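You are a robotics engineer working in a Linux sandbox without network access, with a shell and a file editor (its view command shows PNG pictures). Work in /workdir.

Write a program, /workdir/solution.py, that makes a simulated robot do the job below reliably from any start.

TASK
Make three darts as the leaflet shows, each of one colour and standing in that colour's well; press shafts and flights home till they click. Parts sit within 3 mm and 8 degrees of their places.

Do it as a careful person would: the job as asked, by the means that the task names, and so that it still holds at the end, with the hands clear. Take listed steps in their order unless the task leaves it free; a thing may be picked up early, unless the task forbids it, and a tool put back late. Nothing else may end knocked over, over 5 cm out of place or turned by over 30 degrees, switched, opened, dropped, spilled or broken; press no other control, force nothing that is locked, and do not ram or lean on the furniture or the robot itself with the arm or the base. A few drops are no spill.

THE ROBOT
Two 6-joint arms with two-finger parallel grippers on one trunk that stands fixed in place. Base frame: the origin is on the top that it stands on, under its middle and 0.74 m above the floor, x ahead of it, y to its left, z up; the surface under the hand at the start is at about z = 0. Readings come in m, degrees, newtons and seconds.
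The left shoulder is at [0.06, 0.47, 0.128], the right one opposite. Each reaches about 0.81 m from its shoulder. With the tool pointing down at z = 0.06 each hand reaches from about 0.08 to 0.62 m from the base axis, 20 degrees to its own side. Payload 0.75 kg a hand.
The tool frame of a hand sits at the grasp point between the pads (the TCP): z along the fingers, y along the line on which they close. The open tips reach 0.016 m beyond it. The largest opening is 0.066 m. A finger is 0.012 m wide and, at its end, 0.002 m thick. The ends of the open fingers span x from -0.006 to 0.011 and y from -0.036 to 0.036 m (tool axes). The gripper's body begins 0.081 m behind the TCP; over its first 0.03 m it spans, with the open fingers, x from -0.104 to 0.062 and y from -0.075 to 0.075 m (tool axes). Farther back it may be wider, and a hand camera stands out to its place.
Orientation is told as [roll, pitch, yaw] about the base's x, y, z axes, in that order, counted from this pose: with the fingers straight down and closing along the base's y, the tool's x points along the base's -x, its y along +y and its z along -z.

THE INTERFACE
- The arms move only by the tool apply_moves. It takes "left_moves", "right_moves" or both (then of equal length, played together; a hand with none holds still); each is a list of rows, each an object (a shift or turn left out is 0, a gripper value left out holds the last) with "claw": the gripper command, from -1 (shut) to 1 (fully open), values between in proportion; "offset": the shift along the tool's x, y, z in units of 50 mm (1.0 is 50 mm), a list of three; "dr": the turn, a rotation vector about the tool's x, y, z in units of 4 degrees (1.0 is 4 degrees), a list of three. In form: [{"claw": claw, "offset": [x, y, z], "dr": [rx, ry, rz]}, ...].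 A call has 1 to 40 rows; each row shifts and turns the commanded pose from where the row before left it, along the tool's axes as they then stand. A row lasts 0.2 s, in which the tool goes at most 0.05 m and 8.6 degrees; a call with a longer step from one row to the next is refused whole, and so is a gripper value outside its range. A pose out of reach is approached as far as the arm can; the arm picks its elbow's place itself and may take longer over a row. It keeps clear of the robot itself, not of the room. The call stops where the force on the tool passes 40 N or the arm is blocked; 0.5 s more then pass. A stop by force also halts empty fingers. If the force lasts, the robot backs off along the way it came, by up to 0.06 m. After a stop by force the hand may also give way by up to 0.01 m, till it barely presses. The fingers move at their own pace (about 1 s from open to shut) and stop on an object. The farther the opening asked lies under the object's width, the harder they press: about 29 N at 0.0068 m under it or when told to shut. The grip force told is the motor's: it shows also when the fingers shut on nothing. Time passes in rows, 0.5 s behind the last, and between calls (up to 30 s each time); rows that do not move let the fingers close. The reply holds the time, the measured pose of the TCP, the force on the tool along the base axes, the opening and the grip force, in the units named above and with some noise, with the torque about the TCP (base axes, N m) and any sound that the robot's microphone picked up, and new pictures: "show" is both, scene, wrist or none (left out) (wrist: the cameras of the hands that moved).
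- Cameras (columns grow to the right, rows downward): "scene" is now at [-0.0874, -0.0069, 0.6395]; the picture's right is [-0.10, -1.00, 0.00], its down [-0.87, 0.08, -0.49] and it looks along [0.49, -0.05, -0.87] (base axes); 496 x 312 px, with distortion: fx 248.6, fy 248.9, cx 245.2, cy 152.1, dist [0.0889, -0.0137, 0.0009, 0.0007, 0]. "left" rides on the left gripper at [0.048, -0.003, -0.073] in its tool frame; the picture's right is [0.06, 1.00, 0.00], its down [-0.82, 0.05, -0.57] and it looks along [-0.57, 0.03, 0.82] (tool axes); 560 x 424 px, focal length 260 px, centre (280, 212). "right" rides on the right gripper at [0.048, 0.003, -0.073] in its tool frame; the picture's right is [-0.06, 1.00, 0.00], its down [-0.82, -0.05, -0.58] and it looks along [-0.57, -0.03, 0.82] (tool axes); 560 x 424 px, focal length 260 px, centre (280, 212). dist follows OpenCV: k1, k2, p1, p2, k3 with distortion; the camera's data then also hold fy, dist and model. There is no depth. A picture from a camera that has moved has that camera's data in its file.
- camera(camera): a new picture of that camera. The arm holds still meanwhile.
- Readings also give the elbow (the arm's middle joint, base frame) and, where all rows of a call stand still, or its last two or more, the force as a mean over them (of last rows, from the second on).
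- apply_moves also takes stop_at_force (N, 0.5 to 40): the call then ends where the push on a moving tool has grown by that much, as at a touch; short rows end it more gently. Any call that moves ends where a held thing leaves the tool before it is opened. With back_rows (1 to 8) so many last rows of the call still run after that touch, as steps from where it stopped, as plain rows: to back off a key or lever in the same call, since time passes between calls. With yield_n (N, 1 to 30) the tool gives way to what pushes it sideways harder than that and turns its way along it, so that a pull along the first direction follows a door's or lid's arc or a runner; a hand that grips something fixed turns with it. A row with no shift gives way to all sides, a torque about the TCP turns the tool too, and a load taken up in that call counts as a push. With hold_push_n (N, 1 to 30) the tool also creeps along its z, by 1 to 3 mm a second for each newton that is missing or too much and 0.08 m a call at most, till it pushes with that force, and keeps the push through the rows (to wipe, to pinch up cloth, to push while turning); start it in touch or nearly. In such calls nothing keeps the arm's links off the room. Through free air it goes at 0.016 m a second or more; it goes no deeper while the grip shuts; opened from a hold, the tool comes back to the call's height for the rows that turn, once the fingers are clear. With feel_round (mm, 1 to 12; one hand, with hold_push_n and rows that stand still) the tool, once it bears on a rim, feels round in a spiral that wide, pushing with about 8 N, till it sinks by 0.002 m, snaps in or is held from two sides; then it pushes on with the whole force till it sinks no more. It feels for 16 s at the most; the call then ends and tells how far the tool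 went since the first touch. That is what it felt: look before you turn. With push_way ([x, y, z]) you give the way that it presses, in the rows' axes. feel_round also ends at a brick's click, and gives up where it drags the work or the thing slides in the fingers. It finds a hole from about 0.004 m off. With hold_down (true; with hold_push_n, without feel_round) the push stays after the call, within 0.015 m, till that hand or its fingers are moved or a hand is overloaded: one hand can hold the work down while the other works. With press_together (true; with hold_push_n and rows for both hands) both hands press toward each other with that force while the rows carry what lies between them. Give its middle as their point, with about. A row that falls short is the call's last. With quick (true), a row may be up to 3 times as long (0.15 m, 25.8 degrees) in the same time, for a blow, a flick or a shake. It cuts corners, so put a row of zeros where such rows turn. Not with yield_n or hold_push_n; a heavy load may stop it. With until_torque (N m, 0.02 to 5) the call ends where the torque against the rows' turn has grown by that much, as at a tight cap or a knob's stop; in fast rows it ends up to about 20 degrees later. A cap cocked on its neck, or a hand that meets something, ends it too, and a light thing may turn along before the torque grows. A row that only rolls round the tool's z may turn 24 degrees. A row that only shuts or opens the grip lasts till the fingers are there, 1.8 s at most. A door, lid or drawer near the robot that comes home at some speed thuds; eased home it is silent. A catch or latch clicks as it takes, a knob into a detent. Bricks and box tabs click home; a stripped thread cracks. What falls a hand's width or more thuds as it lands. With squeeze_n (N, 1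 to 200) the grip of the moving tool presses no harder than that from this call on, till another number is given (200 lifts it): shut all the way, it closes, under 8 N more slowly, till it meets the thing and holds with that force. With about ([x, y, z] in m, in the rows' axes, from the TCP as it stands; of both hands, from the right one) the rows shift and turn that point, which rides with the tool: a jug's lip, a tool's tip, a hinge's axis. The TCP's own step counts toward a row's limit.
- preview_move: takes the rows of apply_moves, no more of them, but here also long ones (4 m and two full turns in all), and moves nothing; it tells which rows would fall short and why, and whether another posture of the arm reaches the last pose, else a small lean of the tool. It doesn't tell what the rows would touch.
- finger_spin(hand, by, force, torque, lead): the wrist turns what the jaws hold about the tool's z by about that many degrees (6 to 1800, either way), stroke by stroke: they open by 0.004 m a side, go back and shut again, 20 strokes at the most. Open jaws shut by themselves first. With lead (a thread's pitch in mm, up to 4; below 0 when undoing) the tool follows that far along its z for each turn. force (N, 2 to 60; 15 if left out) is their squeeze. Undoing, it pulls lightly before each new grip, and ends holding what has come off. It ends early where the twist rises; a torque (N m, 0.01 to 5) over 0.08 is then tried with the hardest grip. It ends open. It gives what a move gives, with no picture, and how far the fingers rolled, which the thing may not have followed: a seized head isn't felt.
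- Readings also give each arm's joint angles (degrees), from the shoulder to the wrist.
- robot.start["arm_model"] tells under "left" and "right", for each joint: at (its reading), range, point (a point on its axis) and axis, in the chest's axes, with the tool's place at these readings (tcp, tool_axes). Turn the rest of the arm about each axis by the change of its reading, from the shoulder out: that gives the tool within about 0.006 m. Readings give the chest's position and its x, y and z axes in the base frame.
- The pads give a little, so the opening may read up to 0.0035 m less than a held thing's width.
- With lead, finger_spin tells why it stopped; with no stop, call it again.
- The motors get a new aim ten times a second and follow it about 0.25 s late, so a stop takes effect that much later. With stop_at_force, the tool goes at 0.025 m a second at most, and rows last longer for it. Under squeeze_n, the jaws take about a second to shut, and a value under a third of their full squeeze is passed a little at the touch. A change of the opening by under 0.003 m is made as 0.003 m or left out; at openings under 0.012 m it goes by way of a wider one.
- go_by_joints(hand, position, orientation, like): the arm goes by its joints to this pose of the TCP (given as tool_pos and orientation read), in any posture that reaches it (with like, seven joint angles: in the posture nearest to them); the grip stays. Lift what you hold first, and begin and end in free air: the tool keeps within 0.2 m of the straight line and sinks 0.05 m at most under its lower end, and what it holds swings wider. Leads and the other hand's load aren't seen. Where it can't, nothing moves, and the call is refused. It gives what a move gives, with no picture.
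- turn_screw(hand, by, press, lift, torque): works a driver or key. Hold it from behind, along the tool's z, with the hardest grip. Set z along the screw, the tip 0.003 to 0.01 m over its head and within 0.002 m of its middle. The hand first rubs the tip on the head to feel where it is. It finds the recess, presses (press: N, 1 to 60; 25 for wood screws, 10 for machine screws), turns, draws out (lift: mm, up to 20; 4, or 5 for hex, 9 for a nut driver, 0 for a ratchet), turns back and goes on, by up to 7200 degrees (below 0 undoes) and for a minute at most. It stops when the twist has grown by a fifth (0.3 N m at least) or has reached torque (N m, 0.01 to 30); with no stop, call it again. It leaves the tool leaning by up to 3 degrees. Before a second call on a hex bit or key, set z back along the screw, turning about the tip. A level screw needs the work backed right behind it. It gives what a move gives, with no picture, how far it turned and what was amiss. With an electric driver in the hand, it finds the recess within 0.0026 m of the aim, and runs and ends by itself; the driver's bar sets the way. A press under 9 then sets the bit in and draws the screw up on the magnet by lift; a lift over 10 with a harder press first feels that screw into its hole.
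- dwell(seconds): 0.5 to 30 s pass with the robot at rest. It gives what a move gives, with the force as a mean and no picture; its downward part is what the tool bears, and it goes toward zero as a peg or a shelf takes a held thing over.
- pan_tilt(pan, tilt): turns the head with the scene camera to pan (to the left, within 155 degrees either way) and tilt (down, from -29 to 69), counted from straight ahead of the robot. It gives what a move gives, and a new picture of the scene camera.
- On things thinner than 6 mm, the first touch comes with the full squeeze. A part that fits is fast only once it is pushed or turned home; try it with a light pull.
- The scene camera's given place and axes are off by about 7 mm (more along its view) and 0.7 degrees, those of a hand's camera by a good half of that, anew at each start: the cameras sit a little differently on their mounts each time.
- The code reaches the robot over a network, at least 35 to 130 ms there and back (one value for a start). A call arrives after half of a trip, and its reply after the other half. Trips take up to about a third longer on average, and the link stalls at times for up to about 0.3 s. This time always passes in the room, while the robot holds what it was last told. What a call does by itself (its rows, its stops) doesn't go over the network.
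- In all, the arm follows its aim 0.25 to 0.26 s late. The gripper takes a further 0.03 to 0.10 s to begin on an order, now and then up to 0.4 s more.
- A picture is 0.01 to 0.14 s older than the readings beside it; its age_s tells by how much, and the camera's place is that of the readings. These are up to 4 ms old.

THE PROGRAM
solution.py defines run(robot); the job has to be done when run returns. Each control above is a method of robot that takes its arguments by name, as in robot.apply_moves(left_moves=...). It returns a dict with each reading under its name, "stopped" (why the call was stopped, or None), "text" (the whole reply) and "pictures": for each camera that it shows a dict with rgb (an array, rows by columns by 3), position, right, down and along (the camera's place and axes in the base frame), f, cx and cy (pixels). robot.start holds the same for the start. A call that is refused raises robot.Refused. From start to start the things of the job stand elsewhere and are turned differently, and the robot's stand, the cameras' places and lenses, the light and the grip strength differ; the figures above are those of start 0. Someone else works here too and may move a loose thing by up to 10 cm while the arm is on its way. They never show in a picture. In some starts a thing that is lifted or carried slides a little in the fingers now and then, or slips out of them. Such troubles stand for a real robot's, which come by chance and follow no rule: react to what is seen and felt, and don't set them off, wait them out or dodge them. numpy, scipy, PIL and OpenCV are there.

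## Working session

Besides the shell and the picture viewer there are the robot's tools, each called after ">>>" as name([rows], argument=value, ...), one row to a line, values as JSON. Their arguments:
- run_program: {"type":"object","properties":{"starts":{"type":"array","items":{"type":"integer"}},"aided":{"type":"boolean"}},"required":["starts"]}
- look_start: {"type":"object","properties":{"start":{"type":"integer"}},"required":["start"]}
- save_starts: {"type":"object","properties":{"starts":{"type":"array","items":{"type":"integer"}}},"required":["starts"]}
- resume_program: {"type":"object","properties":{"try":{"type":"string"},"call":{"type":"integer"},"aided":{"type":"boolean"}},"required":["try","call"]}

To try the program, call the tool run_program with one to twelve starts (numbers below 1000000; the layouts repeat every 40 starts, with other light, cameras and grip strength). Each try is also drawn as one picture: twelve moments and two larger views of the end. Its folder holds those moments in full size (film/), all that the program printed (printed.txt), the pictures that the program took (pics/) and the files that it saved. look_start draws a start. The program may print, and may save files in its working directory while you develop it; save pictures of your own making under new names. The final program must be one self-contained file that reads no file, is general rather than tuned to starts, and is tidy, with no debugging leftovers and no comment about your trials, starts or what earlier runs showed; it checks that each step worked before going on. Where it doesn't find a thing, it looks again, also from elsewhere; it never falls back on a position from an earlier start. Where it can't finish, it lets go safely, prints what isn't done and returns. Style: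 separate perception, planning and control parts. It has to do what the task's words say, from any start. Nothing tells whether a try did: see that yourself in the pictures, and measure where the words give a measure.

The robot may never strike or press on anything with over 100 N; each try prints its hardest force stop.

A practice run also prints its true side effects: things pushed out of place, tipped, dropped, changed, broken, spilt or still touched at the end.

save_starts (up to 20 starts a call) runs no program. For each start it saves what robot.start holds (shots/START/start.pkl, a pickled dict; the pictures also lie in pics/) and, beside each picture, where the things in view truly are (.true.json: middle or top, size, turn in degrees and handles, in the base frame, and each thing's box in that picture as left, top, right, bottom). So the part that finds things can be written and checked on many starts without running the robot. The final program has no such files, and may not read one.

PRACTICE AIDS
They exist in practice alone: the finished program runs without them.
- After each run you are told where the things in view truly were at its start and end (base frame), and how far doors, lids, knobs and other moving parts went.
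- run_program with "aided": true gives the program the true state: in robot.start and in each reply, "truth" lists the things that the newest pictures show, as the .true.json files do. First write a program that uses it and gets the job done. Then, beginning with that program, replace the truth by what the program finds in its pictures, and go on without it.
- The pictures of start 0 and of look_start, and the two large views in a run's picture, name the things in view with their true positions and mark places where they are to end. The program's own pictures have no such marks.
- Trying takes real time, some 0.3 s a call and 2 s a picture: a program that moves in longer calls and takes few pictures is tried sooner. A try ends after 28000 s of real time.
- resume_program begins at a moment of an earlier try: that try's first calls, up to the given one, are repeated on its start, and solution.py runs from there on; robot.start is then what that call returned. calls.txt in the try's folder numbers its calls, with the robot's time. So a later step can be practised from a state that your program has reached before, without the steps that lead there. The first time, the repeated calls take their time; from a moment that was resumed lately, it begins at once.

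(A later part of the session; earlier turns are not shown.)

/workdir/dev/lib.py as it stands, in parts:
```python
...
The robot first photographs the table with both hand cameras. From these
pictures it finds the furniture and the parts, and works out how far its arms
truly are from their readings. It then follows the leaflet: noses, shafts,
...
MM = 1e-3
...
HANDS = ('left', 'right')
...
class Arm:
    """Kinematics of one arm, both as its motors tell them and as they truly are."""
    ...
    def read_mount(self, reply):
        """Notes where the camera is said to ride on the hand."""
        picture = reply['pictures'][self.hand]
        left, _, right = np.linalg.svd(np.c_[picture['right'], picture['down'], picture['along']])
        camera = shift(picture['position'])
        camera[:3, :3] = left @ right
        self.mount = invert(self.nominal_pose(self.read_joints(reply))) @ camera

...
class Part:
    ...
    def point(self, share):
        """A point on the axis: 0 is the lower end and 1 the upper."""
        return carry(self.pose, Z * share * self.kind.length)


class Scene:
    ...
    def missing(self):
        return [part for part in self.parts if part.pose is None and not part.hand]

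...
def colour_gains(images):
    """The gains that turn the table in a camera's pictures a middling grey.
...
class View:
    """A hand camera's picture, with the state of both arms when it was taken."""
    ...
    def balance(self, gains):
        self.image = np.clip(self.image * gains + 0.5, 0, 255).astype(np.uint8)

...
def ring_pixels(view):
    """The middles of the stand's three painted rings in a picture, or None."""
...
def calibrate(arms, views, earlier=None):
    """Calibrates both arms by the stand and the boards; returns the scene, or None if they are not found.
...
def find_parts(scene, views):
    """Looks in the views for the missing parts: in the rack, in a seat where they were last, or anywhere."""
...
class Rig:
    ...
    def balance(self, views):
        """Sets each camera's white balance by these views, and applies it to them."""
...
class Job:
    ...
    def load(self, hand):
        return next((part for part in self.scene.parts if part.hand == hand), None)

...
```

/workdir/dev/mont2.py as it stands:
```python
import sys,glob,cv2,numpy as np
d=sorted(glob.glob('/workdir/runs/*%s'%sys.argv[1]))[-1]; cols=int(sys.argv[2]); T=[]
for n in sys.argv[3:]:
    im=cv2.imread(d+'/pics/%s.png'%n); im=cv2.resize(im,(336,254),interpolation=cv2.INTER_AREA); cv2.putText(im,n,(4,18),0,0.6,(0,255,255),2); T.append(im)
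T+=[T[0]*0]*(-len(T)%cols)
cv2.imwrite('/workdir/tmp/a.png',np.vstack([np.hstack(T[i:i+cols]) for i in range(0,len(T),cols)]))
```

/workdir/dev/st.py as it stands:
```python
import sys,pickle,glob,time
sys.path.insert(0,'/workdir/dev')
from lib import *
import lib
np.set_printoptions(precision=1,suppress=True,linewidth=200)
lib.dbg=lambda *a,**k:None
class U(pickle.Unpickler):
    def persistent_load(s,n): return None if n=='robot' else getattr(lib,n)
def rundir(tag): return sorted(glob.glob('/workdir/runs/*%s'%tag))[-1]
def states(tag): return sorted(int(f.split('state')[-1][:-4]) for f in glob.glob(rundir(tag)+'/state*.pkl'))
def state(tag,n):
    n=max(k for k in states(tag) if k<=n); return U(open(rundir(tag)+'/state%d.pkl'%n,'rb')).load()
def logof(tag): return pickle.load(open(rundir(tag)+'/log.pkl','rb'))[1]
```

```bash
cd /workdir; cat > dev/tstress.py <<'E'
# tstress.py tags -- variants : the first survey of logged runs with spoilt pictures
from st import *
import copy
def spoil(im,v):
    x=im.astype(np.float32)
    if 'b' in v: x=cv2.GaussianBlur(x,(0,0),v['b'])
    x=x*v.get('g',1)*np.array(v.get('c',(1,1,1)))
    if 'n' in v: x+=np.random.default_rng(0).normal(0,v['n'],x.shape)
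    return np.clip(x,0,255).astype(np.uint8)
def test(tag,v):
    start,log=pickle.load(open(rundir(tag)+'/log.pkl','rb')); n=states(tag)[0]
    arms={h:Arm(h) for h in HANDS}
    for a in arms.values(): a.read_mount(start)
    views=[]
    for name,k,r in log[:n]:
        if k.get('show'):
            h='left' if 'left_moves' in k else 'right'; r=dict(r,pictures={h:dict(r['pictures'][h],rgb=spoil(r['pictures'][h]['rgb'],v))}); views.append(View(r,h,arms,np.ones(3)))
    for h in HANDS:
        own=[w for w in views if w.hand==h]; g=colour_gains([w.image for w in own])
        for w in own: w.balance(g)
    S=[]; lib.dbg=lambda *a,**k:S.append(a[1]) if 'borne' in a[0] else 0
    sc=calibrate(arms,views)
    if not sc: return 'FAIL %s'%S
    find_parts(sc,views); T=[t for _,k,r in log[:n] if k.get('show') for t in r['truth']]; E=[]
    for p in sc.parts:
        if p.pose is not None: E.append(min([np.linalg.norm(p.point(.5)-t['centre']) for t in T if p.kind.name in t['name'] and p.colour in t['name']]+[1]))
    return '%s worst %.0f missing %s'%(S[0],max(E)/MM,[str(p) for p in sc.missing()])
i=sys.argv.index('--')
for tag in sys.argv[1:i]:
    for v in sys.argv[i+1:]: print(tag,v,test(tag,eval('dict(%s)'%v)),flush=True)
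E
cd dev; (./py tstress.py 058_start2080 058_start1037 -- g=1 g=1.1 g=1.2 > ../tmp/s1.txt; ./py tstress.py 058_start2045 -- g=1.2 g=1.35 >> ../tmp/s1.txt) & ./py tstress.py 058_start2009 058_start2082 -- g=.55 b=1.2 n=6 "c=(1.25,1,.8)" > ../tmp/s2.txt; wait; cat ../tmp/s1.txt ../tmp/s2.txt; cd ..; L=$(ls runs/058_start2080/pics/*right.png | sed 's/.*\///;s/.png//' | sort -n | sed -n '2,11p'); dev/py dev/mont2.py 058_start2080 5 $L
```

```text
058_start2080 g=1 [0.64, 0.92, 0.56] worst 7 missing []
058_start2080 g=1.1 FAIL [[0.65, 0.84, 0.39]]
058_start2080 g=1.2 FAIL [[0.52, 0.78, 0.27]]
058_start1037 g=1 [0.7, 0.91, 0.88] worst 5 missing []
058_start1037 g=1.1 [0.7, 0.91, 0.55] worst 5 missing []
058_start1037 g=1.2 FAIL [[0.7, 0.85, 0.36]]
058_start2045 g=1.2 [0.64, 0.91, 0.75] worst 4 missing []
058_start2045 g=1.35 FAIL [[0.57, 0.79, 0.33]]
058_start2009 g=.55 [0.7, 0.96, 0.96] worst 6 missing []
058_start2009 b=1.2 [0.6, 0.95, 0.96] worst 6 missing []
058_start2009 n=6 [0.7, 0.95, 0.96] worst 6 missing []
058_start2009 c=(1.25,1,.8) [0.7, 0.96, 0.95] worst 6 missing []
058_start2082 g=.55 [0.57, 0.92, 0.89] worst 8 missing []
058_start2082 b=1.2 FAIL []
058_start2082 n=6 [0.57, 0.93, 0.89] worst 7 missing []
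058_start2082 c=(1.25,1,.8) [0.58, 0.75, 0.73] worst 7 missing []
```

View /workdir/tmp/a.png

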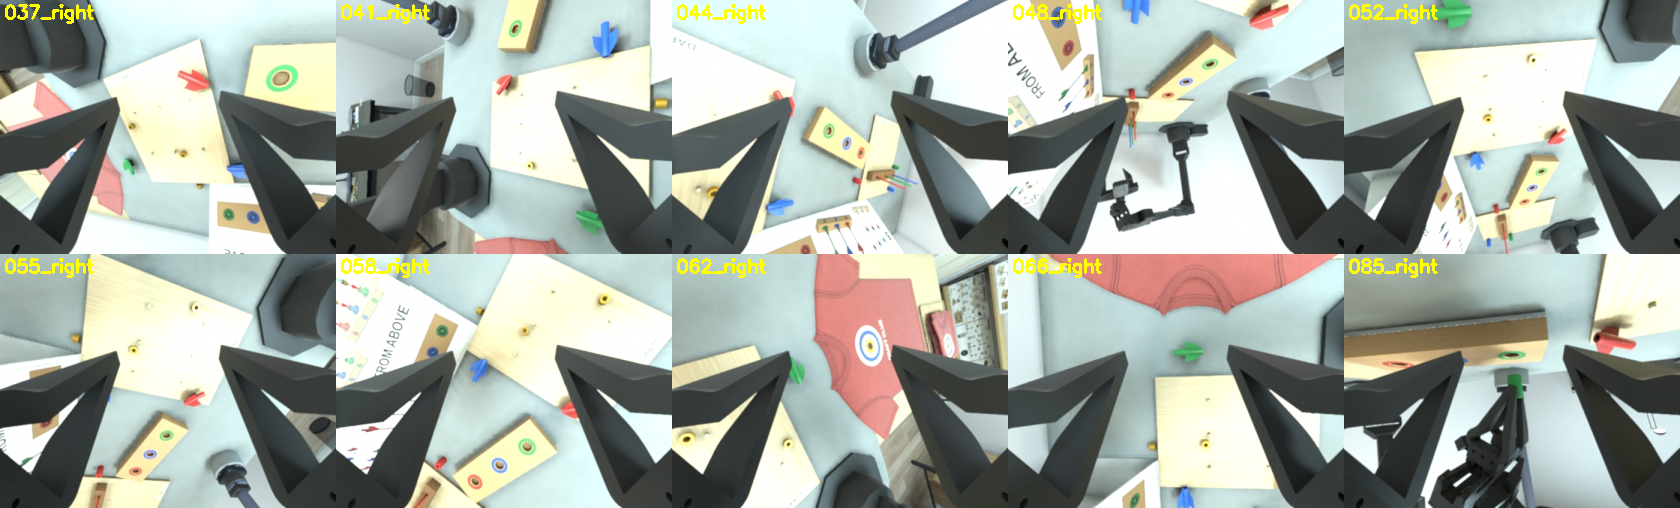

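```bash
cd /workdir; cat > dev/trings.py <<'E'
# how many survey views of each hand find the rings, under extra blur
from st import *
def views_of(tag,b):
    start,log=logs[tag]; n=states(tag)[0]
    arms={h:Arm(h) for h in HANDS}
    for a in arms.values(): a.read_mount(start)
    views=[]
    for name,k,r in log[:n]:
        if k.get('show'):
            h='left' if 'left_moves' in k else 'right'; im=r['pictures'][h]['rgb']; im=cv2.GaussianBlur(im,(0,0),b) if b else im
            views.append(View(dict(r,pictures={h:dict(r['pictures'][h],rgb=im)}),h,arms,np.ones(3)))
    for h in HANDS:
        own=[w for w in views if w.hand==h]; g=colour_gains([w.image for w in own])
        for w in own: w.balance(g)
    return views
logs={}
if __name__=='__main__':
  for tag in sys.argv[1:]:
    logs={tag:pickle.load(open(rundir(tag)+'/log.pkl','rb'))}; out=[]
    for b in (0,.7,1.2):
        V=views_of(tag,b); out.append('/'.join(''.join('x' if ring_pixels(v) is not None else '.' for v in V if v.hand==h) for h in HANDS))
    print(tag[-7:],*out,sep='   ',flush=True)
E
cd dev; ./py trings.py $(ls ../runs | grep ^058) > ../tmp/s1.txt & ./py trings.py $(ls ../runs | grep "^048_start27") > ../tmp/s2.txt; wait; cat ../tmp/s1.txt ../tmp/s2.txt
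```

```text
art1037   ...x.xx../..xx.xx..   ...x.xx../..xx.xx..   ...x.xx../.....xx..
art2009   .....xx../..xxxxx..   .....xx../..xxxxx..   ......x../..x..xx..
art2013   .....xx../..xx.xx..   .....xx../..xx.xx..   ......x../.....xx..
art2028   .....xx../..xxxxx..   .....xx../..xxxxx..   ......x../.....xx..
art2045   ..x..xx../..x..xx..   ..x..xx../.....xx..   ......x../......x..
art2062   ..xxxxx../..xx.xx..   ..xx.xx../..xx.xx..   .....xx../...x..x..
art2080   ..x..xx../.....xx..   .....xx../......x..   ......x../......x..
art2082   .....xx../.....x...   ......x../.....x...   ......x../.........
art2123   ..xx.xx../..xx.xx..   ..x..xx../..xx.xx..   ......x../.....xx..
tart272   ...x.xx../.....xx..   ...x.xx../......x..   ......x../......x..
tart273   ...xxxx../..xxxxx..   .....xx../..xx.xx..   .....xx../..xx.xx..
tart274   ..x..xx../..xx.xx..   .....xx../..xx.xx..   .....xx../.....xx..
tart275   ...x.xx../..xx.xx..   .....xx../..xx.xx..   ......x../...x..x..
tart276   ..xx.xx../..xxxxx..   .....xx../..xxxxx..   .....xx../..xx.xx..
tart277   ..xxxxx../..xx.xx..   ..x..xx../..xx.xx..   .....xx../..xx.xx..
tart278   ..x.xxx../...x.xx..   ..x..xx../.....xx..   .....xx../......x..
tart279   ..x..xx../..xx.xx..   .....xx../..xx.xx..   ......x../..xx..x..
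```

```bash
cd /workdir; ls; wc -l src/*.py; cat dev/final.py; dev/py dev/final.py; wc -l solution.py
```

```text
dev
pics
runs
shots
solution.py
src
start0
tmp
    41 src/00_head.py
   153 src/10_geometry.py
   158 src/20_arm.py
   174 src/30_things.py
   232 src/40_pictures.py
   228 src/45_calibration.py
   456 src/50_parts.py
   112 src/60_routes.py
   449 src/65_grips.py
   196 src/70_rig.py
   614 src/80_job.py
  2813 total
# builds the final solution.py (or another path) from the sources, without the debugging lines, and lints it
import ast,glob,re,sys,builtins
text='\n\n\n'.join(open(f).read().strip('\n') for f in sorted(glob.glob('/workdir/src/*.py')))+'\n'
text=''.join(l for l in text.splitlines(True) if not re.match(r'\s*(dbg|_save)\(',l))
tree=ast.parse(text); lines=text.split('\n')
for i,l in enumerate(lines,1):
    if len(l)>120 or l!=l.rstrip() or re.search(r'dbg|_save|traceback',l): print('line',i,len(l),l[:80])
if '\n\n\n\n' in text: print('too many blank lines')
loads={n.id for n in ast.walk(tree) if isinstance(n,ast.Name) and isinstance(n.ctx,ast.Load)}
attrs={n.attr for n in ast.walk(tree) if isinstance(n,ast.Attribute) and isinstance(n.ctx,ast.Load)}
defined=set(dir(builtins))
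for n in ast.walk(tree):
    if isinstance(n,(ast.FunctionDef,ast.ClassDef)):
        defined.add(n.name)
        if n.name not in loads|attrs|{'run'} and not n.name.startswith('__'): print('unused',n.name)
    elif isinstance(n,ast.Name) and isinstance(n.ctx,ast.Store): defined.add(n.id)
    elif isinstance(n,ast.arg): defined.add(n.arg)
    elif isinstance(n,ast.alias):
        defined.add(n.asname or n.name)
        if (n.asname or n.name) not in loads: print('unused import',n.name)
    elif isinstance(n,ast.ExceptHandler) and n.name: defined.add(n.name)
    elif isinstance(n,ast.Attribute) and isinstance(n.ctx,ast.Store) and n.attr not in attrs: print('unused attribute',n.attr)
print('undefined',loads-defined)
for n in tree.body:
    if isinstance(n,ast.Assign):
        for m in ast.walk(n):
            if isinstance(m,ast.Name) and isinstance(m.ctx,ast.Store) and m.id not in loads: print('unused',m.id)
for f in ast.walk(tree):
    if isinstance(f,ast.FunctionDef):
        used={n.id for n in ast.walk(f) if isinstance(n,ast.Name) and isinstance(n.ctx,ast.Load)}
        made={n.id for n in ast.walk(f) if isinstance(n,ast.Name) and isinstance(n.ctx,ast.Store)}|{a.arg for a in f.args.args}
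        if made-used-{'_','self'}: print('unused in',f.name,made-used-{'_','self'})
open(sys.argv[1] if len(sys.argv)>1 else '/workdir/solution.py','w').write(text); print(len(lines),'lines')
undefined set()
2785 lines
2784 solution.py
```

```bash
cd /workdir; cat src/40_pictures.py; cat src/45_calibration.py
```

```text
# =============================================================================
# Perception: pictures and edges
# =============================================================================

BETWEEN_ARMS = 1.5 * MM     # how far the two calibrated arms may disagree


def above(value, limit, width):
    """A soft test that goes from 0 to 1 as the value passes the limit."""
    return np.clip(0.5 + (value - limit) / width, 0, 1)


def colour_gains(images):
    """The gains that turn the table in a camera's pictures a middling grey.

    Whatever the camera's cast, the table has the commonest tint among the bluer pixels: the rest is mostly wood.
    """
    pixels = np.array(images)[:, ::3, ::3].reshape(-1, 3).astype(np.float32)
    brightest = pixels.max(1)
    pixels = pixels[(brightest > 0.6 * np.quantile(brightest, 0.7)) & (brightest < 250)]
    logs = np.log(pixels + 6)
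    tints, blueness = logs[:, ::2] - logs[:, 1:2], logs[:, 2] - logs[:, 0]
    greyish = blueness > np.quantile(blueness, 0.7)
    for _ in range(3):
        greyish = (np.abs(tints - np.median(tints[greyish], axis=0)) < 0.1).all(1)
    return 150 / np.median(pixels[greyish], axis=0)


def likeness(colour, rgb):
    """How much each pixel looks like a named material or a sampled colour, from 0 to 1."""
    logs = np.log(rgb.astype(np.float32) + 6)
    red, green, blue = np.moveaxis(logs, -1, 0)
    if not isinstance(colour, str):
        return above(0.25, np.abs(logs - np.log(colour + 6)).max(-1), 0.35)
    if colour == 'red':
        return above(red - green, 0.55, 0.25) * above(blue - green, -0.32, 0.1)
    if colour == 'green':
        return above(green - red, 0.2, 0.25) * above(green - blue, 0.13, 0.12)
    if colour == 'blue':
        return above(blue - red, 0.35, 0.25) * above(blue - green, 0.17, 0.12)
    if colour == 'brass':
        return above(2 * green - blue - red, 0.23, 0.2) * above(0.24, np.abs(red - green - 0.2), 0.08)
    if colour == 'wood':
        return above(red - blue, 0.17, 0.12) * above(green - red, -0.5, 0.1)
    return above(-green, -np.log(95), 0.4)      # dark


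class View:
    """A hand camera's picture, with the state of both arms when it was taken."""

    def __init__(self, reply, hand, arms, gains):
        picture = reply['pictures'][hand]
        self.hand = hand
        self.image = cv2.GaussianBlur(np.ascontiguousarray(picture['rgb']), (0, 0), 0.7)
        self.balance(gains)
        self.size = np.array(self.image.shape[1::-1])
        self.focal = picture['f']
        self.middle = self.true_middle = np.array([picture['cx'], picture['cy']]) - 0.5
        self.wobble = 0.45 * MM     # how far what it shows may be shifted
        self.joints = {h: arms[h].read_joints(reply) for h in HANDS}
        self.openings = {h: reply[h + '_opening'] for h in HANDS}
        self.place(arms)

    def balance(self, gains):
        self.image = np.clip(self.image * gains + 0.5, 0, 255).astype(np.uint8)

    def place(self, arms):
        """Works out where the camera and the hands were, by the arms' calibration."""
        self.pose = arms[self.hand].camera_pose(self.joints[self.hand])
        self.eye = self.pose[:3, 3]
        self.tools = {h: arms[h].pose(self.joints[h]) for h in HANDS}
        other = partner(self.hand)
        # What it may see of the robot: its own two fingers, the other two, and the rest of the other arm.
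        self.hands = (placed_fingers(FINGERS, self.tools[self.hand], self.openings[self.hand])
                      + placed_fingers(FINGER_LOOKS, self.tools[other], self.openings[other])
                      + arms[other].solids(self.joints[other], self.openings[other])[2:])

    def project(self, points):
        """Pixels and depths of points."""
        local = (points - self.eye) @ self.pose[:3, :3]
        depth = np.maximum(local[..., 2], 1e-4)
        return self.middle + self.focal * local[..., :2] / depth[..., None], depth

    def drift(self, point):
        """The shift that keeps a point on its pixel, now that the view has been registered."""
        return self.pose[:3, :2] @ (self.true_middle - self.middle) * self.project(point)[1] / self.focal

    def frames(self, pixels, border=3):
        return ((pixels > border) & (pixels < self.size - 1 - border)).all(-1)

    def at_height(self, pixel, height):
        """The point at some height that a pixel looks at."""
        ray = self.pose[:3, :3] @ np.r_[(pixel - self.middle) / self.focal, 1]
        return self.eye + ray * (height - self.eye[2]) / min(ray[2], -1e-3)

    def sample(self, pixels):
        """Colours at a two-dimensional array of pixels."""
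        return cv2.remap(self.image, pixels.astype(np.float32), None, cv2.INTER_LINEAR,
                         borderMode=cv2.BORDER_REPLICATE)

    def mask(self, colour, level=0.5):
        return (likeness(colour, self.image) > level) & (self.image.max(2) > 30)

    def blobs(self, colour, least=12, level=0.5):
        """The patches of one colour, each as an array of pixels."""
        mask = self.mask(colour, level)
        _, labels, stats, _ = cv2.connectedComponentsWithStats(mask.astype(np.uint8))
        return [np.argwhere(labels[y:y + h, x:x + w] == i)[:, ::-1] + (x, y)
                for i, (x, y, w, h, area) in enumerate(stats) if i and area >= least]

    def motion_rows(self, points, normals):
        """How many pixels the points move along picture normals for a twist about the origin."""
        pixels, depth = self.project(points)
        slant = -((pixels - self.middle) * normals).sum(1) / self.focal
        gradient = np.c_[normals, slant] @ self.pose[:3, :3].T * (self.focal / depth)[:, None]
        return np.c_[gradient, np.cross(points, gradient)]


@dataclass
class Edges:
    """The outline of a model in one view, set against the edges found there."""
    normals: np.ndarray         # in the picture, away from the coloured side
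    rows: np.ndarray            # see View.motion_rows
    weights: np.ndarray
    offsets: np.ndarray         # pixels from the outline to the edge
    found: np.ndarray
    swelling: np.ndarray = 0.0  # pixels that the outline moves for each metre that the model is thicker
    hollow: bool = False        # whether it is the edge of a hole


def visible_outline(view, solid, hiders=(), alike=(), floor=-1.0):
    """Points of a solid's outline above `floor` that should show as edges, with normals and weights.

    `hiders` matter where they stand in front, things of like colour also behind.
    """
    points, outward, along = solid.contour(view.eye)
    pixels, depth = view.project(points)
    kept = view.frames(pixels) & (depth > 0.03) & (points[:, 2] > floor)
    beside = points + outward * (2 * depth / view.focal)[:, None]
    tests = [(other, points, 0.3 * MM, 1.0) for other in (*view.hands[:4], *hiders) if other is not solid]
    tests += [(other, points, 2 * MM, 1.0) for other in view.hands[4:]]
    tests += [(other, beside, 0.0, 9.0) for other in (solid, *alike)]
    for other, targets, margin, upto in tests:
        if kept.any():
            kept[kept] = ~other.blocks(view.eye, targets[kept], margin, upto)
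    spans = np.linalg.norm(view.project(points[kept] + along[kept])[0] - pixels[kept], axis=1)
    return points[kept], unit(outward[kept] @ view.pose[:3, :2]), np.minimum(spans / 3, 1)


def edge_offsets(view, pixels, normals, colour, reach):
    """Searches along each normal for the place where a colour ends."""
    steps = np.arange(-reach - 4, reach + 4.1, 0.5)
    rgb = view.sample(pixels[:, None] + normals[:, None] * steps[:, None]).astype(np.float32)
    looks = likeness(colour, rgb)[None]
    if str(colour) == 'brass':      # glare makes it as pale as wood
        looks = np.r_[looks, 0.7 * likeness('wood', rgb)[None]]
    inner = np.arange(8, len(steps) - 8)
    contrast = sum(looks[..., inner - k] - looks[..., inner + k] for k in (2, 3, 4, 5)).max(0) / 4
    sharpness = (looks[..., inner - 1] - looks[..., inner + 1]).max(0)
    best = np.argmax(contrast + 0.05 * sharpness - 0.1 * np.abs(steps[inner]) / reach, axis=1)
    line = np.arange(len(best))
    change = rgb[line, inner[best] + 4] - rgb[line, inner[best] - 4]
    slope = np.maximum(np.einsum('nsc,nc->ns', np.gradient(rgb, axis=1), change), 0)
    offsets = steps[inner[best]]
    for _ in range(4):
        weights = slope ** 2 * np.exp(-0.3 * (steps - offsets[:, None]) ** 2) + 1e-9
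        offsets = weights @ steps / weights.sum(1)
    return offsets, contrast[line, best] > 0.45


def find_edges(view, solid, colour, reach, hollow=False, **hidden):
    """Edges near a solid's outline, or None if it is out of sight. A hollow has the colour outside."""
    points, normals, weights = visible_outline(view, solid, **hidden)
    if weights.sum() < 1:
        return None
    normals = -normals if hollow else normals
    pixels, depth = view.project(points)
    return Edges(normals, view.motion_rows(points, normals), weights,
                 *edge_offsets(view, pixels, normals, colour, reach), view.focal / depth, hollow)


def robust_step(rows, offsets, weights, state, spread, tolerance):
    """The change of a state that best explains measured offsets, and its covariance.

    Beforehand the state is expected at zero within `spread`. Offsets that stay
    unexplained by more than `tolerance` count less and less.
    """
    scaled, step = rows * spread, np.zeros(len(state))
    for widening in (4, 2, 1.4, 1, 1, 1):
        misses = (offsets - scaled @ step) / (tolerance * widening)
        trust = weights / tolerance ** 2 / (1 + misses ** 2)
        information = scaled.T @ (scaled * trust[:, None]) + np.eye(len(state))
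        step = np.linalg.solve(information, scaled.T @ (offsets * trust) - state / spread)
    return step * spread, np.linalg.inv(information) * np.outer(spread, spread)


def register(view, outline, colour):
    """Shifts a view so that it shows a coloured outline where that is believed to be, if it shows enough of it.

    Returns how far the view may still be off there.
    """
    points, normals, weights = outline
    if weights.sum() < 12:
        return np.inf
    pixels, depth = view.project(points)
    scale = view.focal / depth.mean()

    def match(slide):
        offsets, found = edge_offsets(view, pixels + slide * scale, normals, colour, 2)
        return (weights @ (found & (np.abs(offsets) < 1.5)) + 10) * (1 - np.linalg.norm(slide) / (40 * MM))

    slide = max(box(range(-6, 7), range(-6, 7), (0,))[:, :2], key=match) * scale
    offsets, found = edge_offsets(view, pixels + slide, normals, colour, 2)
    step, covariance = robust_step(normals, offsets, weights * found, np.zeros(2), np.full(2, 2 * MM * scale), 0.5)
    matched = weights @ (found & (np.abs(offsets - normals @ step) < 1))
    dbg('    register', colour, (slide + step) / scale / MM, matched, matched / weights.sum())
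    if matched < max(0.45 * weights.sum(), 10):
        return np.inf
    view.middle = view.middle + slide + step
    return np.sqrt(np.trace(covariance)) / scale


def register_by_fingers(view, load, subject):
    """Brings a view into line with the other hand's fingertips, for measuring at a point near them."""
    fingers, tip = view.hands[2:4], carry(view.tools[partner(view.hand)], Z * TIP)
    outline = [np.concatenate(items) for items in
               zip(*(visible_outline(view, finger, [load], fingers) for finger in fingers))]
    near = np.linalg.norm(outline[0] - tip, axis=1) < 35 * MM
    left = register(view, [items[near] for items in outline], 'dark')
    view.wobble = min(left + 0.2 * MM + 0.012 * np.linalg.norm(subject - tip), BETWEEN_ARMS)


# =============================================================================
# Perception: the furniture, and the arms' calibration by it
# =============================================================================

def ring_pixels(view):
    """The middles of the stand's three painted rings in a picture, or None."""
    spots = [[], [], []]
    for colour, found in zip(COLOURS, spots):
        for blob in view.blobs(colour, least=30, level=0.1):
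            outline = cv2.convexHull(blob.astype(np.int32))
            filled = cv2.moments(outline)
            if filled['m00'] > 0.9 * len(blob):
                pixel = np.array([filled['m10'], filled['m01']]) / filled['m00']
                middle = view.at_height(pixel, STAND_TOP)
                radii = [np.linalg.norm(view.at_height(rim, STAND_TOP) - middle) for rim in outline[:, 0]]
                if min(radii) > 0.45 * max(radii):
                    found.append((pixel, middle, np.mean(radii) / RING_RADIUS))
    spacing = np.linalg.norm(WELL_PLACES['red'])
    for trio in itertools.product(*spots):
        pixels, (red, blue, green), sizes = map(np.array, zip(*trio))
        scale = np.linalg.norm(red - green) / (2 * spacing)
        if (0.6 < scale < 1.6 and np.abs(sizes / scale - 1).max() < 0.3
                and np.linalg.norm((red + green) / 2 - blue) < 0.15 * spacing * scale):
            return pixels
    return None


def stand_from_rings(view, pixels):
    red, blue, green = (view.at_height(pixel, STAND_TOP) for pixel in pixels)
    return flat_pose(*blue[:2], yaw_of(red - green) - 90 * DEG)


def ring_middles(view, stand, pixels):
    """Sets the rings' middles against the model's, in the form of edges."""
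    points = np.repeat(carry(stand, np.array(list(WELL_PLACES.values())) + Z * STAND_TOP), 2, axis=0)
    normals = np.tile(np.eye(2), (3, 1))
    offsets = ((np.repeat(pixels, 2, axis=0) - view.project(points)[0]) * normals).sum(1)
    return Edges(normals, view.motion_rows(points, normals), np.full(6, 9.0), offsets, np.ones(6, bool))


def stand_edges(view, stand, reach, things=()):
    """Edges of the stand's top and of its rings, where these things do not hide them."""
    found = [find_edges(view, STAND.at(stand), 'wood', reach, hiders=things, floor=8 * MM)]
    for colour, place in WELL_PLACES.items():
        for ring in (RING, RING_HOLE):
            found.append(find_edges(view, ring.at(stand @ shift(place)), colour, min(reach, 4),
                                    hollow=ring is RING_HOLE, hiders=things))
    return [edges for edges in found if edges]


def board_edges(view, board, reach, hiders):
    edges = find_edges(view, BOARD.at(board), 'wood', reach, hiders=hiders, floor=BOARD_TOP - 0.2 * MM)
    return [edges] if edges else []


def finger_edges(view, reach):
    """Edges of the camera's own two fingertips."""
    found = []
    for side in FINGERS:
        finger = view.tools[view.hand] @ shift(Y * side * view.openings[view.hand] / 2)
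        corners = carry(finger, FINGERTIP_RIM * (1, side, 1))
        points = np.linspace(corners[:-1], corners[1:], 10)[2:-3].reshape(-1, 3)
        along = np.tile(unit(np.diff(view.project(corners)[0], axis=0)), (5, 1))
        normals = side * along[:, ::-1] * (-1, 1)
        offsets, seen = edge_offsets(view, view.project(points)[0], normals, 'dark', reach)
        found.append(Edges(normals, view.motion_rows(points, normals), np.full(15, 0.3), offsets, seen))
    return found


def adjust(arms, views, furniture, sightings, tolerance):
    """One joint correction of the arms' errors and the furniture's poses; returns the new poses.

    Each sighting is a view, the index of a piece of furniture (None for the
    camera's own fingers) and a list of edges.
    """
    count = len(ARM_ERROR_SPREAD)
    first_view = 2 * count + 3 * len(furniture)
    spread = np.r_[ARM_ERROR_SPREAD, ARM_ERROR_SPREAD, [0.1] * 3 * len(furniture),
                   [0.1 * MM, 0.1 * MM, 0.1 * MM, 0.03 * DEG, 0.03 * DEG, 0.03 * DEG] * len(views)]
    state = np.zeros(len(spread))
    state[:2 * count] = np.concatenate([arms[hand].error for hand in HANDS])
    rows, offsets, weights = [], [], []
    for view, index, found in sightings:
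        arm, back = arms[view.hand], invert(view.pose)
        motion = np.zeros((6, len(spread)))
        for k, probe in enumerate(np.eye(count) * 1e-6):
            if index is not None or k >= count - 6:
                moved = arm.camera_pose(view.joints[view.hand], arm.error + probe)
                motion[:, HANDS.index(view.hand) * count + k] = -twist_of(moved @ back) / 1e-6
        if index is not None:
            motion[:, 2 * count + 3 * index + np.arange(3)] = twist_map(furniture[index])[:, (0, 1, 5)]
            motion[:, first_view + 6 * views.index(view) + np.arange(6)] = twist_map(view.pose)
        for edges in found:
            rows.append(edges.rows[edges.found] @ motion)
            offsets.append(edges.offsets[edges.found])
            weights.append(edges.weights[edges.found])
    if not rows:
        return furniture
    step, _ = robust_step(np.vstack(rows), np.concatenate(offsets), np.concatenate(weights), state, spread, tolerance)
    for i, hand in enumerate(HANDS):
        arms[hand].error += step[i * count:(i + 1) * count]
    for view in views:
        view.place(arms)
    return [pose @ flat_pose(*move) for pose, move in zip(furniture, step[2 * count:first_view].reshape(-1, 3))]


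def level_grid(xs, ys, height):
    return np.stack([*np.meshgrid(xs, ys, indexing='ij'), np.full((len(xs), len(ys)), height)], -1)


def colour_map(views, colour, grid):
    """How far the views agree that a grid's points have some colour, from -1 to 1."""
    votes, seen = np.zeros(grid.shape[:2]), np.zeros(grid.shape[:2])
    for view in views:
        pixels, depth = view.project(grid)
        rgb = view.sample(np.clip(pixels, -9, 999))
        clear = view.frames(pixels) & (depth > 0.05) & (rgb.max(2) > 70)
        votes += clear * (2 * likeness(colour, rgb) - 1)
        seen += clear
    return (votes / np.maximum(seen, 1)).astype(np.float32)


def find_boards(views, stand):
    """Finds a board on either side of the robot in a map of wood-coloured places."""
    cell = 4 * MM
    grid = level_grid(np.arange(-0.1, 0.75, cell), np.arange(-0.75, 0.75, cell), BOARD_TOP)
    wood = colour_map(views, 'wood', grid)
    wood[STAND.at(stand).distance(grid.reshape(-1, 3)).reshape(wood.shape) < 0.015] = 0
    around = np.stack(np.meshgrid(*[np.arange(-55, 56) * cell] * 2, indexing='ij'), -1)
    best = {}
    for yaw in np.arange(-24, 25, 1.5) * DEG:
        beyond = (np.abs(around @ turn(Z * yaw)[:2, :2]) - BOARD_SIZE / 2).max(-1)
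        kernel = np.where(np.abs(beyond) < 0.025, -np.sign(beyond), 0).astype(np.float32)
        match = cv2.filter2D(wood, -1, kernel, borderType=cv2.BORDER_CONSTANT)
        for side in (1, -1):
            scores = np.where(grid[..., 1] * side > 0.1, match, -np.inf)
            at = np.unravel_index(scores.argmax(), scores.shape)
            if side not in best or scores[at] > best[side][0]:
                best[side] = scores[at], flat_pose(*grid[at][:2], yaw)
    return [best[1][1], best[-1][1]]


def find_stand(arms, views):
    """The empty stand's rough pose, or None. The arms are roughly calibrated on the way."""
    rings = [(view, pixels) for view in views if (pixels := ring_pixels(view)) is not None]
    if {view.hand for view, _ in rings} != set(HANDS):
        return None
    guesses = [stand_from_rings(view, pixels) for view, pixels in rings]
    stand = min(guesses, key=lambda a: sum(np.linalg.norm(a - b) for b in guesses))
    rings = [ring for ring, guess in zip(rings, guesses) if np.linalg.norm((guess - stand)[:, 3]) < 0.16]
    for tolerance in (20, 6, 2):
        sightings = [(view, 0, [ring_middles(view, stand, pixels)]) for view, pixels in rings]
        stand, = adjust(arms, views, [stand], sightings, tolerance)
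    for reach in (10, 5, 3):
        sightings = [(view, 0, stand_edges(view, stand, reach)) for view, _ in rings]
        stand, = adjust(arms, views, [stand], sightings, reach / 5)
    return stand


def borne_out(found, leeway=1.2):
    """The share of some outlines that the pictures show within so many pixels of where they should be."""
    return (sum(edges.weights @ (edges.found & (np.abs(edges.offsets) < leeway)) for edges in found)
            / (sum(edges.weights.sum() for edges in found) + 10))


def match_rings(views, near):
    """The stand's pose, not far from a given one, that best fits maps of the three rings' colours."""
    cell = 2 * MM
    steps = np.arange(-110, 111) * cell
    grid = level_grid(steps, steps, STAND_TOP) + near[:3, 3]
    radii = np.hypot(*np.meshgrid(steps[96:-96], steps[96:-96]))
    kernel = np.select([radii < RING_INNER_RADIUS, radii < RING_RADIUS, radii < 24 * MM], [0, 1, -0.5])
    rings = {colour: cv2.filter2D(colour_map(views, colour, grid), -1, kernel) for colour in COLOURS}
    options = []
    for yaw in yaw_of(near[:, 0]) + np.arange(-45, 46, 1.5) * DEG:
        match = sum(np.roll(rings[colour], -np.round(carry(turn(Z * yaw), place)[:2] / cell).astype(int), (0, 1))
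                    for colour, place in WELL_PLACES.items())
        options.append((match.max(), *grid.reshape(-1, 3)[match.argmax(), :2], yaw))
    return flat_pose(*max(options)[1:])


def follow_stand(scene, views):
    """Moves the scene's stand if the views, taken with calibrated arms, plainly show it elsewhere."""
    def fitted(stand):
        for reach in (8, 5, 3, 2):
            darts = [part.solid().at(stand @ invert(scene.stand)) for part in scene.parts if part.dart]
            found = [edges for view in views for edges in stand_edges(view, stand, reach, darts)]
            if not found:
                break
            step, _ = robust_step(np.vstack([edges.rows for edges in found]) @ twist_map(stand)[:, (0, 1, 5)],
                                  np.concatenate([edges.offsets for edges in found]),
                                  np.concatenate([edges.weights * edges.found for edges in found]),
                                  np.zeros(3), np.array([5 * MM, 5 * MM, 3 * DEG]), reach / 3)
            stand = stand @ flat_pose(*step)
        return borne_out(found, 2), stand

    share, stand = fitted(match_rings(views, scene.stand))
    moved = max(np.linalg.norm(carry(stand, place) - carry(scene.stand, place)) for place in WELL_PLACES.values())
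    dbg('  stand', share * 100, moved / MM)
    if share > 0.4 and moved > 5 * MM:
        print('The stand has been moved.')
        scene.move_stand(stand)


def calibrate(arms, views, earlier=None):
    """Calibrates both arms by the stand and the boards; returns the scene, or None if they are not found.

    The stand is looked for near where an earlier scene has it, or else anywhere.
    """
    for view in views:
        view.place(arms)
    if earlier:
        follow_stand(earlier, views)
    stand, things = (earlier.stand, earlier.things()) if earlier else (find_stand(arms, views), [])
    if stand is None:
        return None
    furniture = [stand] + find_boards(views, stand)
    for reach in (14, 8, 4, 3, 2):
        hiders = [STAND.at(furniture[0]), RACK.at(furniture[1])]
        sightings = [(view, 0, stand_edges(view, furniture[0], reach, things)) for view in views]
        sightings += [(view, i, board_edges(view, furniture[i], reach, hiders)) for view in views for i in (1, 2)]
        sightings += [(view, None, finger_edges(view, reach)) for view in views]
        furniture = adjust(arms, views, furniture, sightings, reach / 5)
    shares = [borne_out([edges for _, i, found in sightings if i == index for edges in found]) for index in range(3)]
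    dbg('  borne out', np.round(shares, 2).tolist())
    return Scene(furniture[0], furniture[1:]) if min(shares) > 0.4 else None
```

```bash
cd /workdir; cp solution.py tmp/final_v13.py; cp -r src tmp/src_v13; cat dev/tstress.py; echo ------; cat dev/trings.py; echo -----; cat src/70_rig.py; ls runs | tail -40
```

```text
# tstress.py tags -- variants : the first survey of logged runs with spoilt pictures
from st import *
import copy
def spoil(im,v):
    x=im.astype(np.float32)
    if 'b' in v: x=cv2.GaussianBlur(x,(0,0),v['b'])
    x=x*v.get('g',1)*np.array(v.get('c',(1,1,1)))
    if 'n' in v: x+=np.random.default_rng(0).normal(0,v['n'],x.shape)
    return np.clip(x,0,255).astype(np.uint8)
def test(tag,v):
    start,log=pickle.load(open(rundir(tag)+'/log.pkl','rb')); n=states(tag)[0]
    arms={h:Arm(h) for h in HANDS}
    for a in arms.values(): a.read_mount(start)
    views=[]
    for name,k,r in log[:n]:
        if k.get('show'):
            h='left' if 'left_moves' in k else 'right'; r=dict(r,pictures={h:dict(r['pictures'][h],rgb=spoil(r['pictures'][h]['rgb'],v))}); views.append(View(r,h,arms,np.ones(3)))
    for h in HANDS:
        own=[w for w in views if w.hand==h]; g=colour_gains([w.image for w in own])
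        for w in own: w.balance(g)
    S=[]; lib.dbg=lambda *a,**k:S.append(a[1]) if 'borne' in a[0] else 0
    sc=calibrate(arms,views)
    if not sc: return 'FAIL %s'%S
    find_parts(sc,views); T=[t for _,k,r in log[:n] if k.get('show') for t in r['truth']]; E=[]
    for p in sc.parts:
        if p.pose is not None: E.append(min([np.linalg.norm(p.point(.5)-t['centre']) for t in T if p.kind.name in t['name'] and p.colour in t['name']]+[1]))
    return '%s worst %.0f missing %s'%(S[0],max(E)/MM,[str(p) for p in sc.missing()])
i=sys.argv.index('--')
for tag in sys.argv[1:i]:
    for v in sys.argv[i+1:]: print(tag,v,test(tag,eval('dict(%s)'%v)),flush=True)
------
# how many survey views of each hand find the rings, under extra blur
from st import *
def views_of(tag,b):
    start,log=logs[tag]; n=states(tag)[0]
    arms={h:Arm(h) for h in HANDS}
    for a in arms.values(): a.read_mount(start)
    views=[]
    for name,k,r in log[:n]:
        if k.get('show'):
            h='left' if 'left_moves' in k else 'right'; im=r['pictures'][h]['rgb']; im=cv2.GaussianBlur(im,(0,0),b) if b else im
            views.append(View(dict(r,pictures={h:dict(r['pictures'][h],rgb=im)}),h,arms,np.ones(3)))
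    for h in HANDS:
        own=[w for w in views if w.hand==h]; g=colour_gains([w.image for w in own])
        for w in own: w.balance(g)
    return views
logs={}
if __name__=='__main__':
  for tag in sys.argv[1:]:
    logs={tag:pickle.load(open(rundir(tag)+'/log.pkl','rb'))}; out=[]
    for b in (0,.7,1.2):
        V=views_of(tag,b); out.append('/'.join(''.join('x' if ring_pixels(v) is not None else '.' for v in V if v.hand==h) for h in HANDS))
    print(tag[-7:],*out,sep='   ',flush=True)
-----
# =============================================================================
# Control: moving soft joints accurately
# =============================================================================

PLAY = np.array([0.05, 0.5, 0.35, 0.18, 0.2, 0.16]) * DEG      # friction lag of a moving joint
GREATEST_SAG = 2 * DEG
FULL_SQUEEZE, FIN_SQUEEZE = 200, 8      # newtons


class Rig:
    """The link to the robot.

    A joint trails its command by a steady sag, and by its friction against the
    way it last went. Both are added to the commands, and the sag is learnt anew
    from each free move.
    """

    def __init__(self, robot):
        self.robot = robot
        self.arms = {hand: Arm(hand) for hand in HANDS}
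        for arm in self.arms.values():
            arm.read_mount(robot.start)
        self.clicks = 0
        self._note(robot.start)
        self.gains = {hand: np.ones(3) for hand in HANDS}
        self.command = dict(self.joints)
        self.aim = dict(self.joints)
        self.freedom = dict.fromkeys(HANDS, 1.0)
        self.sag = {hand: np.zeros(6) for hand in HANDS}
        self.way = {hand: np.zeros(6) for hand in HANDS}
        self.asked = {hand: self.opening(hand) for hand in HANDS}

    def _note(self, reply):
        self.reply = reply
        self.clicks += any(sound in str(reply.get('heard')) for sound in ('snap', 'click'))
        self.joints = {hand: arm.read_joints(reply) for hand, arm in self.arms.items()}

    def _play(self, rows, **options):
        """One call of apply_moves with rows for each hand."""
        try:
            self._note(self.robot.apply_moves(**{hand + '_moves': rows[hand] for hand in rows}, **options))
        except self.robot.Refused as refusal:
            raise Setback(f'a move was refused: {refusal}') from None
        if self.reply['stopped']:
            for hand in rows:
                self.command[hand] = self.aim[hand] = self.joints[hand]
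                self.freedom[hand] = 0
            raise Setback(f'a move was stopped: {self.reply["stopped"]}')

    def tool(self, hand):
        return self.arms[hand].pose(self.joints[hand])

    def opening(self, hand):
        return self.reply[hand + '_opening']

    def lift_force(self, hand):
        """How hard something pushes the hand up, the joints' friction included."""
        return self.reply[hand + '_contact_force'][2]

    def solids(self, hand):
        return self.arms[hand].solids(self.joints[hand], self.opening(hand))

    def look(self, *hands):
        """Lets the arms come to rest and returns a view from each of these hands."""
        self._play({hand: [{}] for hand in hands}, show='wrist')
        return [View(self.reply, hand, self.arms, self.gains[hand]) for hand in hands]

    def balance(self, views):
        """Sets each camera's white balance by these views, and applies it to them."""
        for hand in HANDS:
            own = [view for view in views if view.hand == hand]
            gains = colour_gains([view.image for view in own])
            self.gains[hand] = self.gains[hand] * gains
            for view in own:
                view.balance(gains)

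    def _rows(self, hand, commands, start):
        """Rows of apply_moves through commanded postures, and the posture after each row."""
        arm, rows, reached = self.arms[hand], [], []
        for end in commands:
            for count in itertools.count(1):
                postures = np.linspace(start, end, count + 1)
                poses = [arm.nominal_pose(joints) for joints in postures]
                moves = np.array([twist_of(invert(a) @ b) for a, b in zip(poses, poses[1:])])
                if (np.linalg.norm(moves.reshape(-1, 2, 3), axis=2) < (0.042, 8 * DEG)).all():
                    break
            rows += [{'offset': (move[:3] / 0.05).tolist(), 'dr': (move[3:] / (4 * DEG)).tolist()}
                     for move in moves]
            reached += list(postures[1:])
            start = end
        return rows, reached

    def reaches(self, hand, path):
        """Whether the robot itself finds a path from its present posture in reach."""
        rows, _ = self._rows(hand, path, self.command[hand])
        while len(rows) > 40:
            first, second = (nudge(np.r_[np.array(row['offset']) * 0.05, np.array(row['dr']) * 4 * DEG])
                             for row in rows[:2])
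            move = twist_of(first @ second)
            rows[:2] = [{'offset': (move[:3] / 0.05).tolist(), 'dr': (move[3:] / (4 * DEG)).tolist()}]
        try:
            return 'short' not in self.robot.preview_move(**{hand + '_moves': rows})['text']
        except self.robot.Refused:
            return False

    def _send(self, hand, commands, **options):
        """Plays commanded postures."""
        rows, reached = self._rows(hand, commands, self.command[hand])
        rows[0]['claw'] = float(np.clip(2 * self.asked[hand] / FULL_OPENING - 1, -1, 1))
        for first in range(0, len(rows), 40):
            self._play({hand: rows[first:first + 40]}, **options)
            self.command[hand] = reached[:first + 40][-1]

    def follow(self, hand, path, opening=None, freedom=1.0):
        """Moves through postures, one row each at least.

        `freedom` is how far the readings after the move tell the sag: 0 if it may end in touch.
        """
        if opening is not None:
            self.asked[hand] = opening
        way, commands = self.way[hand], []
        if self.freedom[hand]:
            lag = self.command[hand] - self.joints[hand] - PLAY * way
            sag = np.clip(lag, -GREATEST_SAG, GREATEST_SAG)
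            self.command[hand] = self.command[hand] - (lag - sag)       # the rest was never carried out
            self.sag[hand] += self.freedom[hand] * (sag - self.sag[hand])
        here = self.origin(hand)
        for joints in path:
            moving = np.abs(joints - here) > 0.05 * DEG
            way[moving] = np.sign(joints - here)[moving]
            here = np.where(moving, joints, here)
            commands.append(joints + self.sag[hand] + PLAY * way)
        self.aim[hand], self.freedom[hand] = path[-1], freedom
        self._send(hand, commands)

    def origin(self, hand):
        """The posture that the next move counts from."""
        return self.joints[hand] if self.freedom[hand] == 1 else self.aim[hand]

    def glide(self, hand, *tools, step=12 * MM, **how):
        """Moves the tool through poses along straight lines."""
        arm, path = self.arms[hand], []
        for start, end in zip((arm.pose(self.origin(hand)), *tools), tools):
            leg = straight(arm, start, end, step)
            if leg is None:
                raise NoWay(f'the {hand} hand cannot reach that far')
            path += leg
        self.follow(hand, path, **how)

    def settle(self, hand, tool, point, back, tolerance):
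        """Tries to bring the tool to a pose, and a point in its frame to within tolerances along x, y and z.

        Friction makes small steps erratic, so a miss is mended by going `back` and coming again.
        A firm touch ends that. Tells whether the tool got there, roughly at least.
        """
        approach, misses = [shift(back * share) @ tool for share in (1, 1, 0.75, 0.5, 0.25, 0)], []
        firm = max(self.lift_force(hand), 0) + 11
        for widening in (1, 1, 1.2, 1.4, 1.7, 2, 2.5, 3):
            self.glide(hand, *approach, freedom=0.6)
            misses.append(carry(self.tool(hand), point) - carry(tool, point))
            dbg('   settle', misses[-1] / MM)
            if self.lift_force(hand) > firm:
                dbg('   TOUCH', self.lift_force(hand), firm)
                self.relax(hand)
                break
            if np.linalg.norm(misses[-1] / tolerance) < widening:
                return True
            if len(misses) > 3 and np.linalg.norm(np.mean(misses[-3:], axis=0)) > 3 * MM:
                break
        return np.linalg.norm(misses[-1]) < 3 * MM

    def push(self, hand, tool, force):
        """Exerts that much more force, and draws the tool back to the pose that it is to keep meanwhile.

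        Only the shoulder and the elbow give way under load; the wrist is held by its friction.
        """
        arm, joints = self.arms[hand], self.joints[hand]
        kept = arm.joints_for(tool, JOINT_SLACK)
        give = arm.torques(joints, force, tool[:3, 3]) / STIFFNESS * (1, 1, 1, 0, 0, 0)
        self.freedom[hand] = 0
        self._send(hand, [self.command[hand] + give + (0 if kept is None else 0.7 * (kept - joints))])

    def relax(self, hand):
        """Takes all push off, the hand staying where it is."""
        self.aim[hand], self.freedom[hand] = self.joints[hand], 0
        self.way[hand][:] = 0
        self._send(hand, [self.joints[hand] + self.sag[hand]])

    def grip(self, hand, opening, squeeze=FULL_SQUEEZE):
        """Sets the fingers, the arm staying as it is, and returns the opening reached."""
        self.asked[hand] = opening
        self._send(hand, [self.command[hand]], squeeze_n=squeeze)
        self.freedom[hand] = 0
        return self.opening(hand)


046_start1025
046_start1026
046_start1027
046_start1028
046_start1029
046_start1030
046_start1031
047_start1021
047_start1023
048_start1021
048_start1023
048_start272
048_start273
048_start274
048_start275
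048_start276
048_start277
048_start278
048_start279
049_start1032
049_start1033
049_start1034
049_start1035
049_start1036
049_start1037
049_start1038
049_start1039
049_start1040
049_start1041
049_start1042
049_start1043
058_start1037
058_start2009
058_start2013
058_start2028
058_start2045
058_start2062
058_start2080
058_start2082
058_start2123
```

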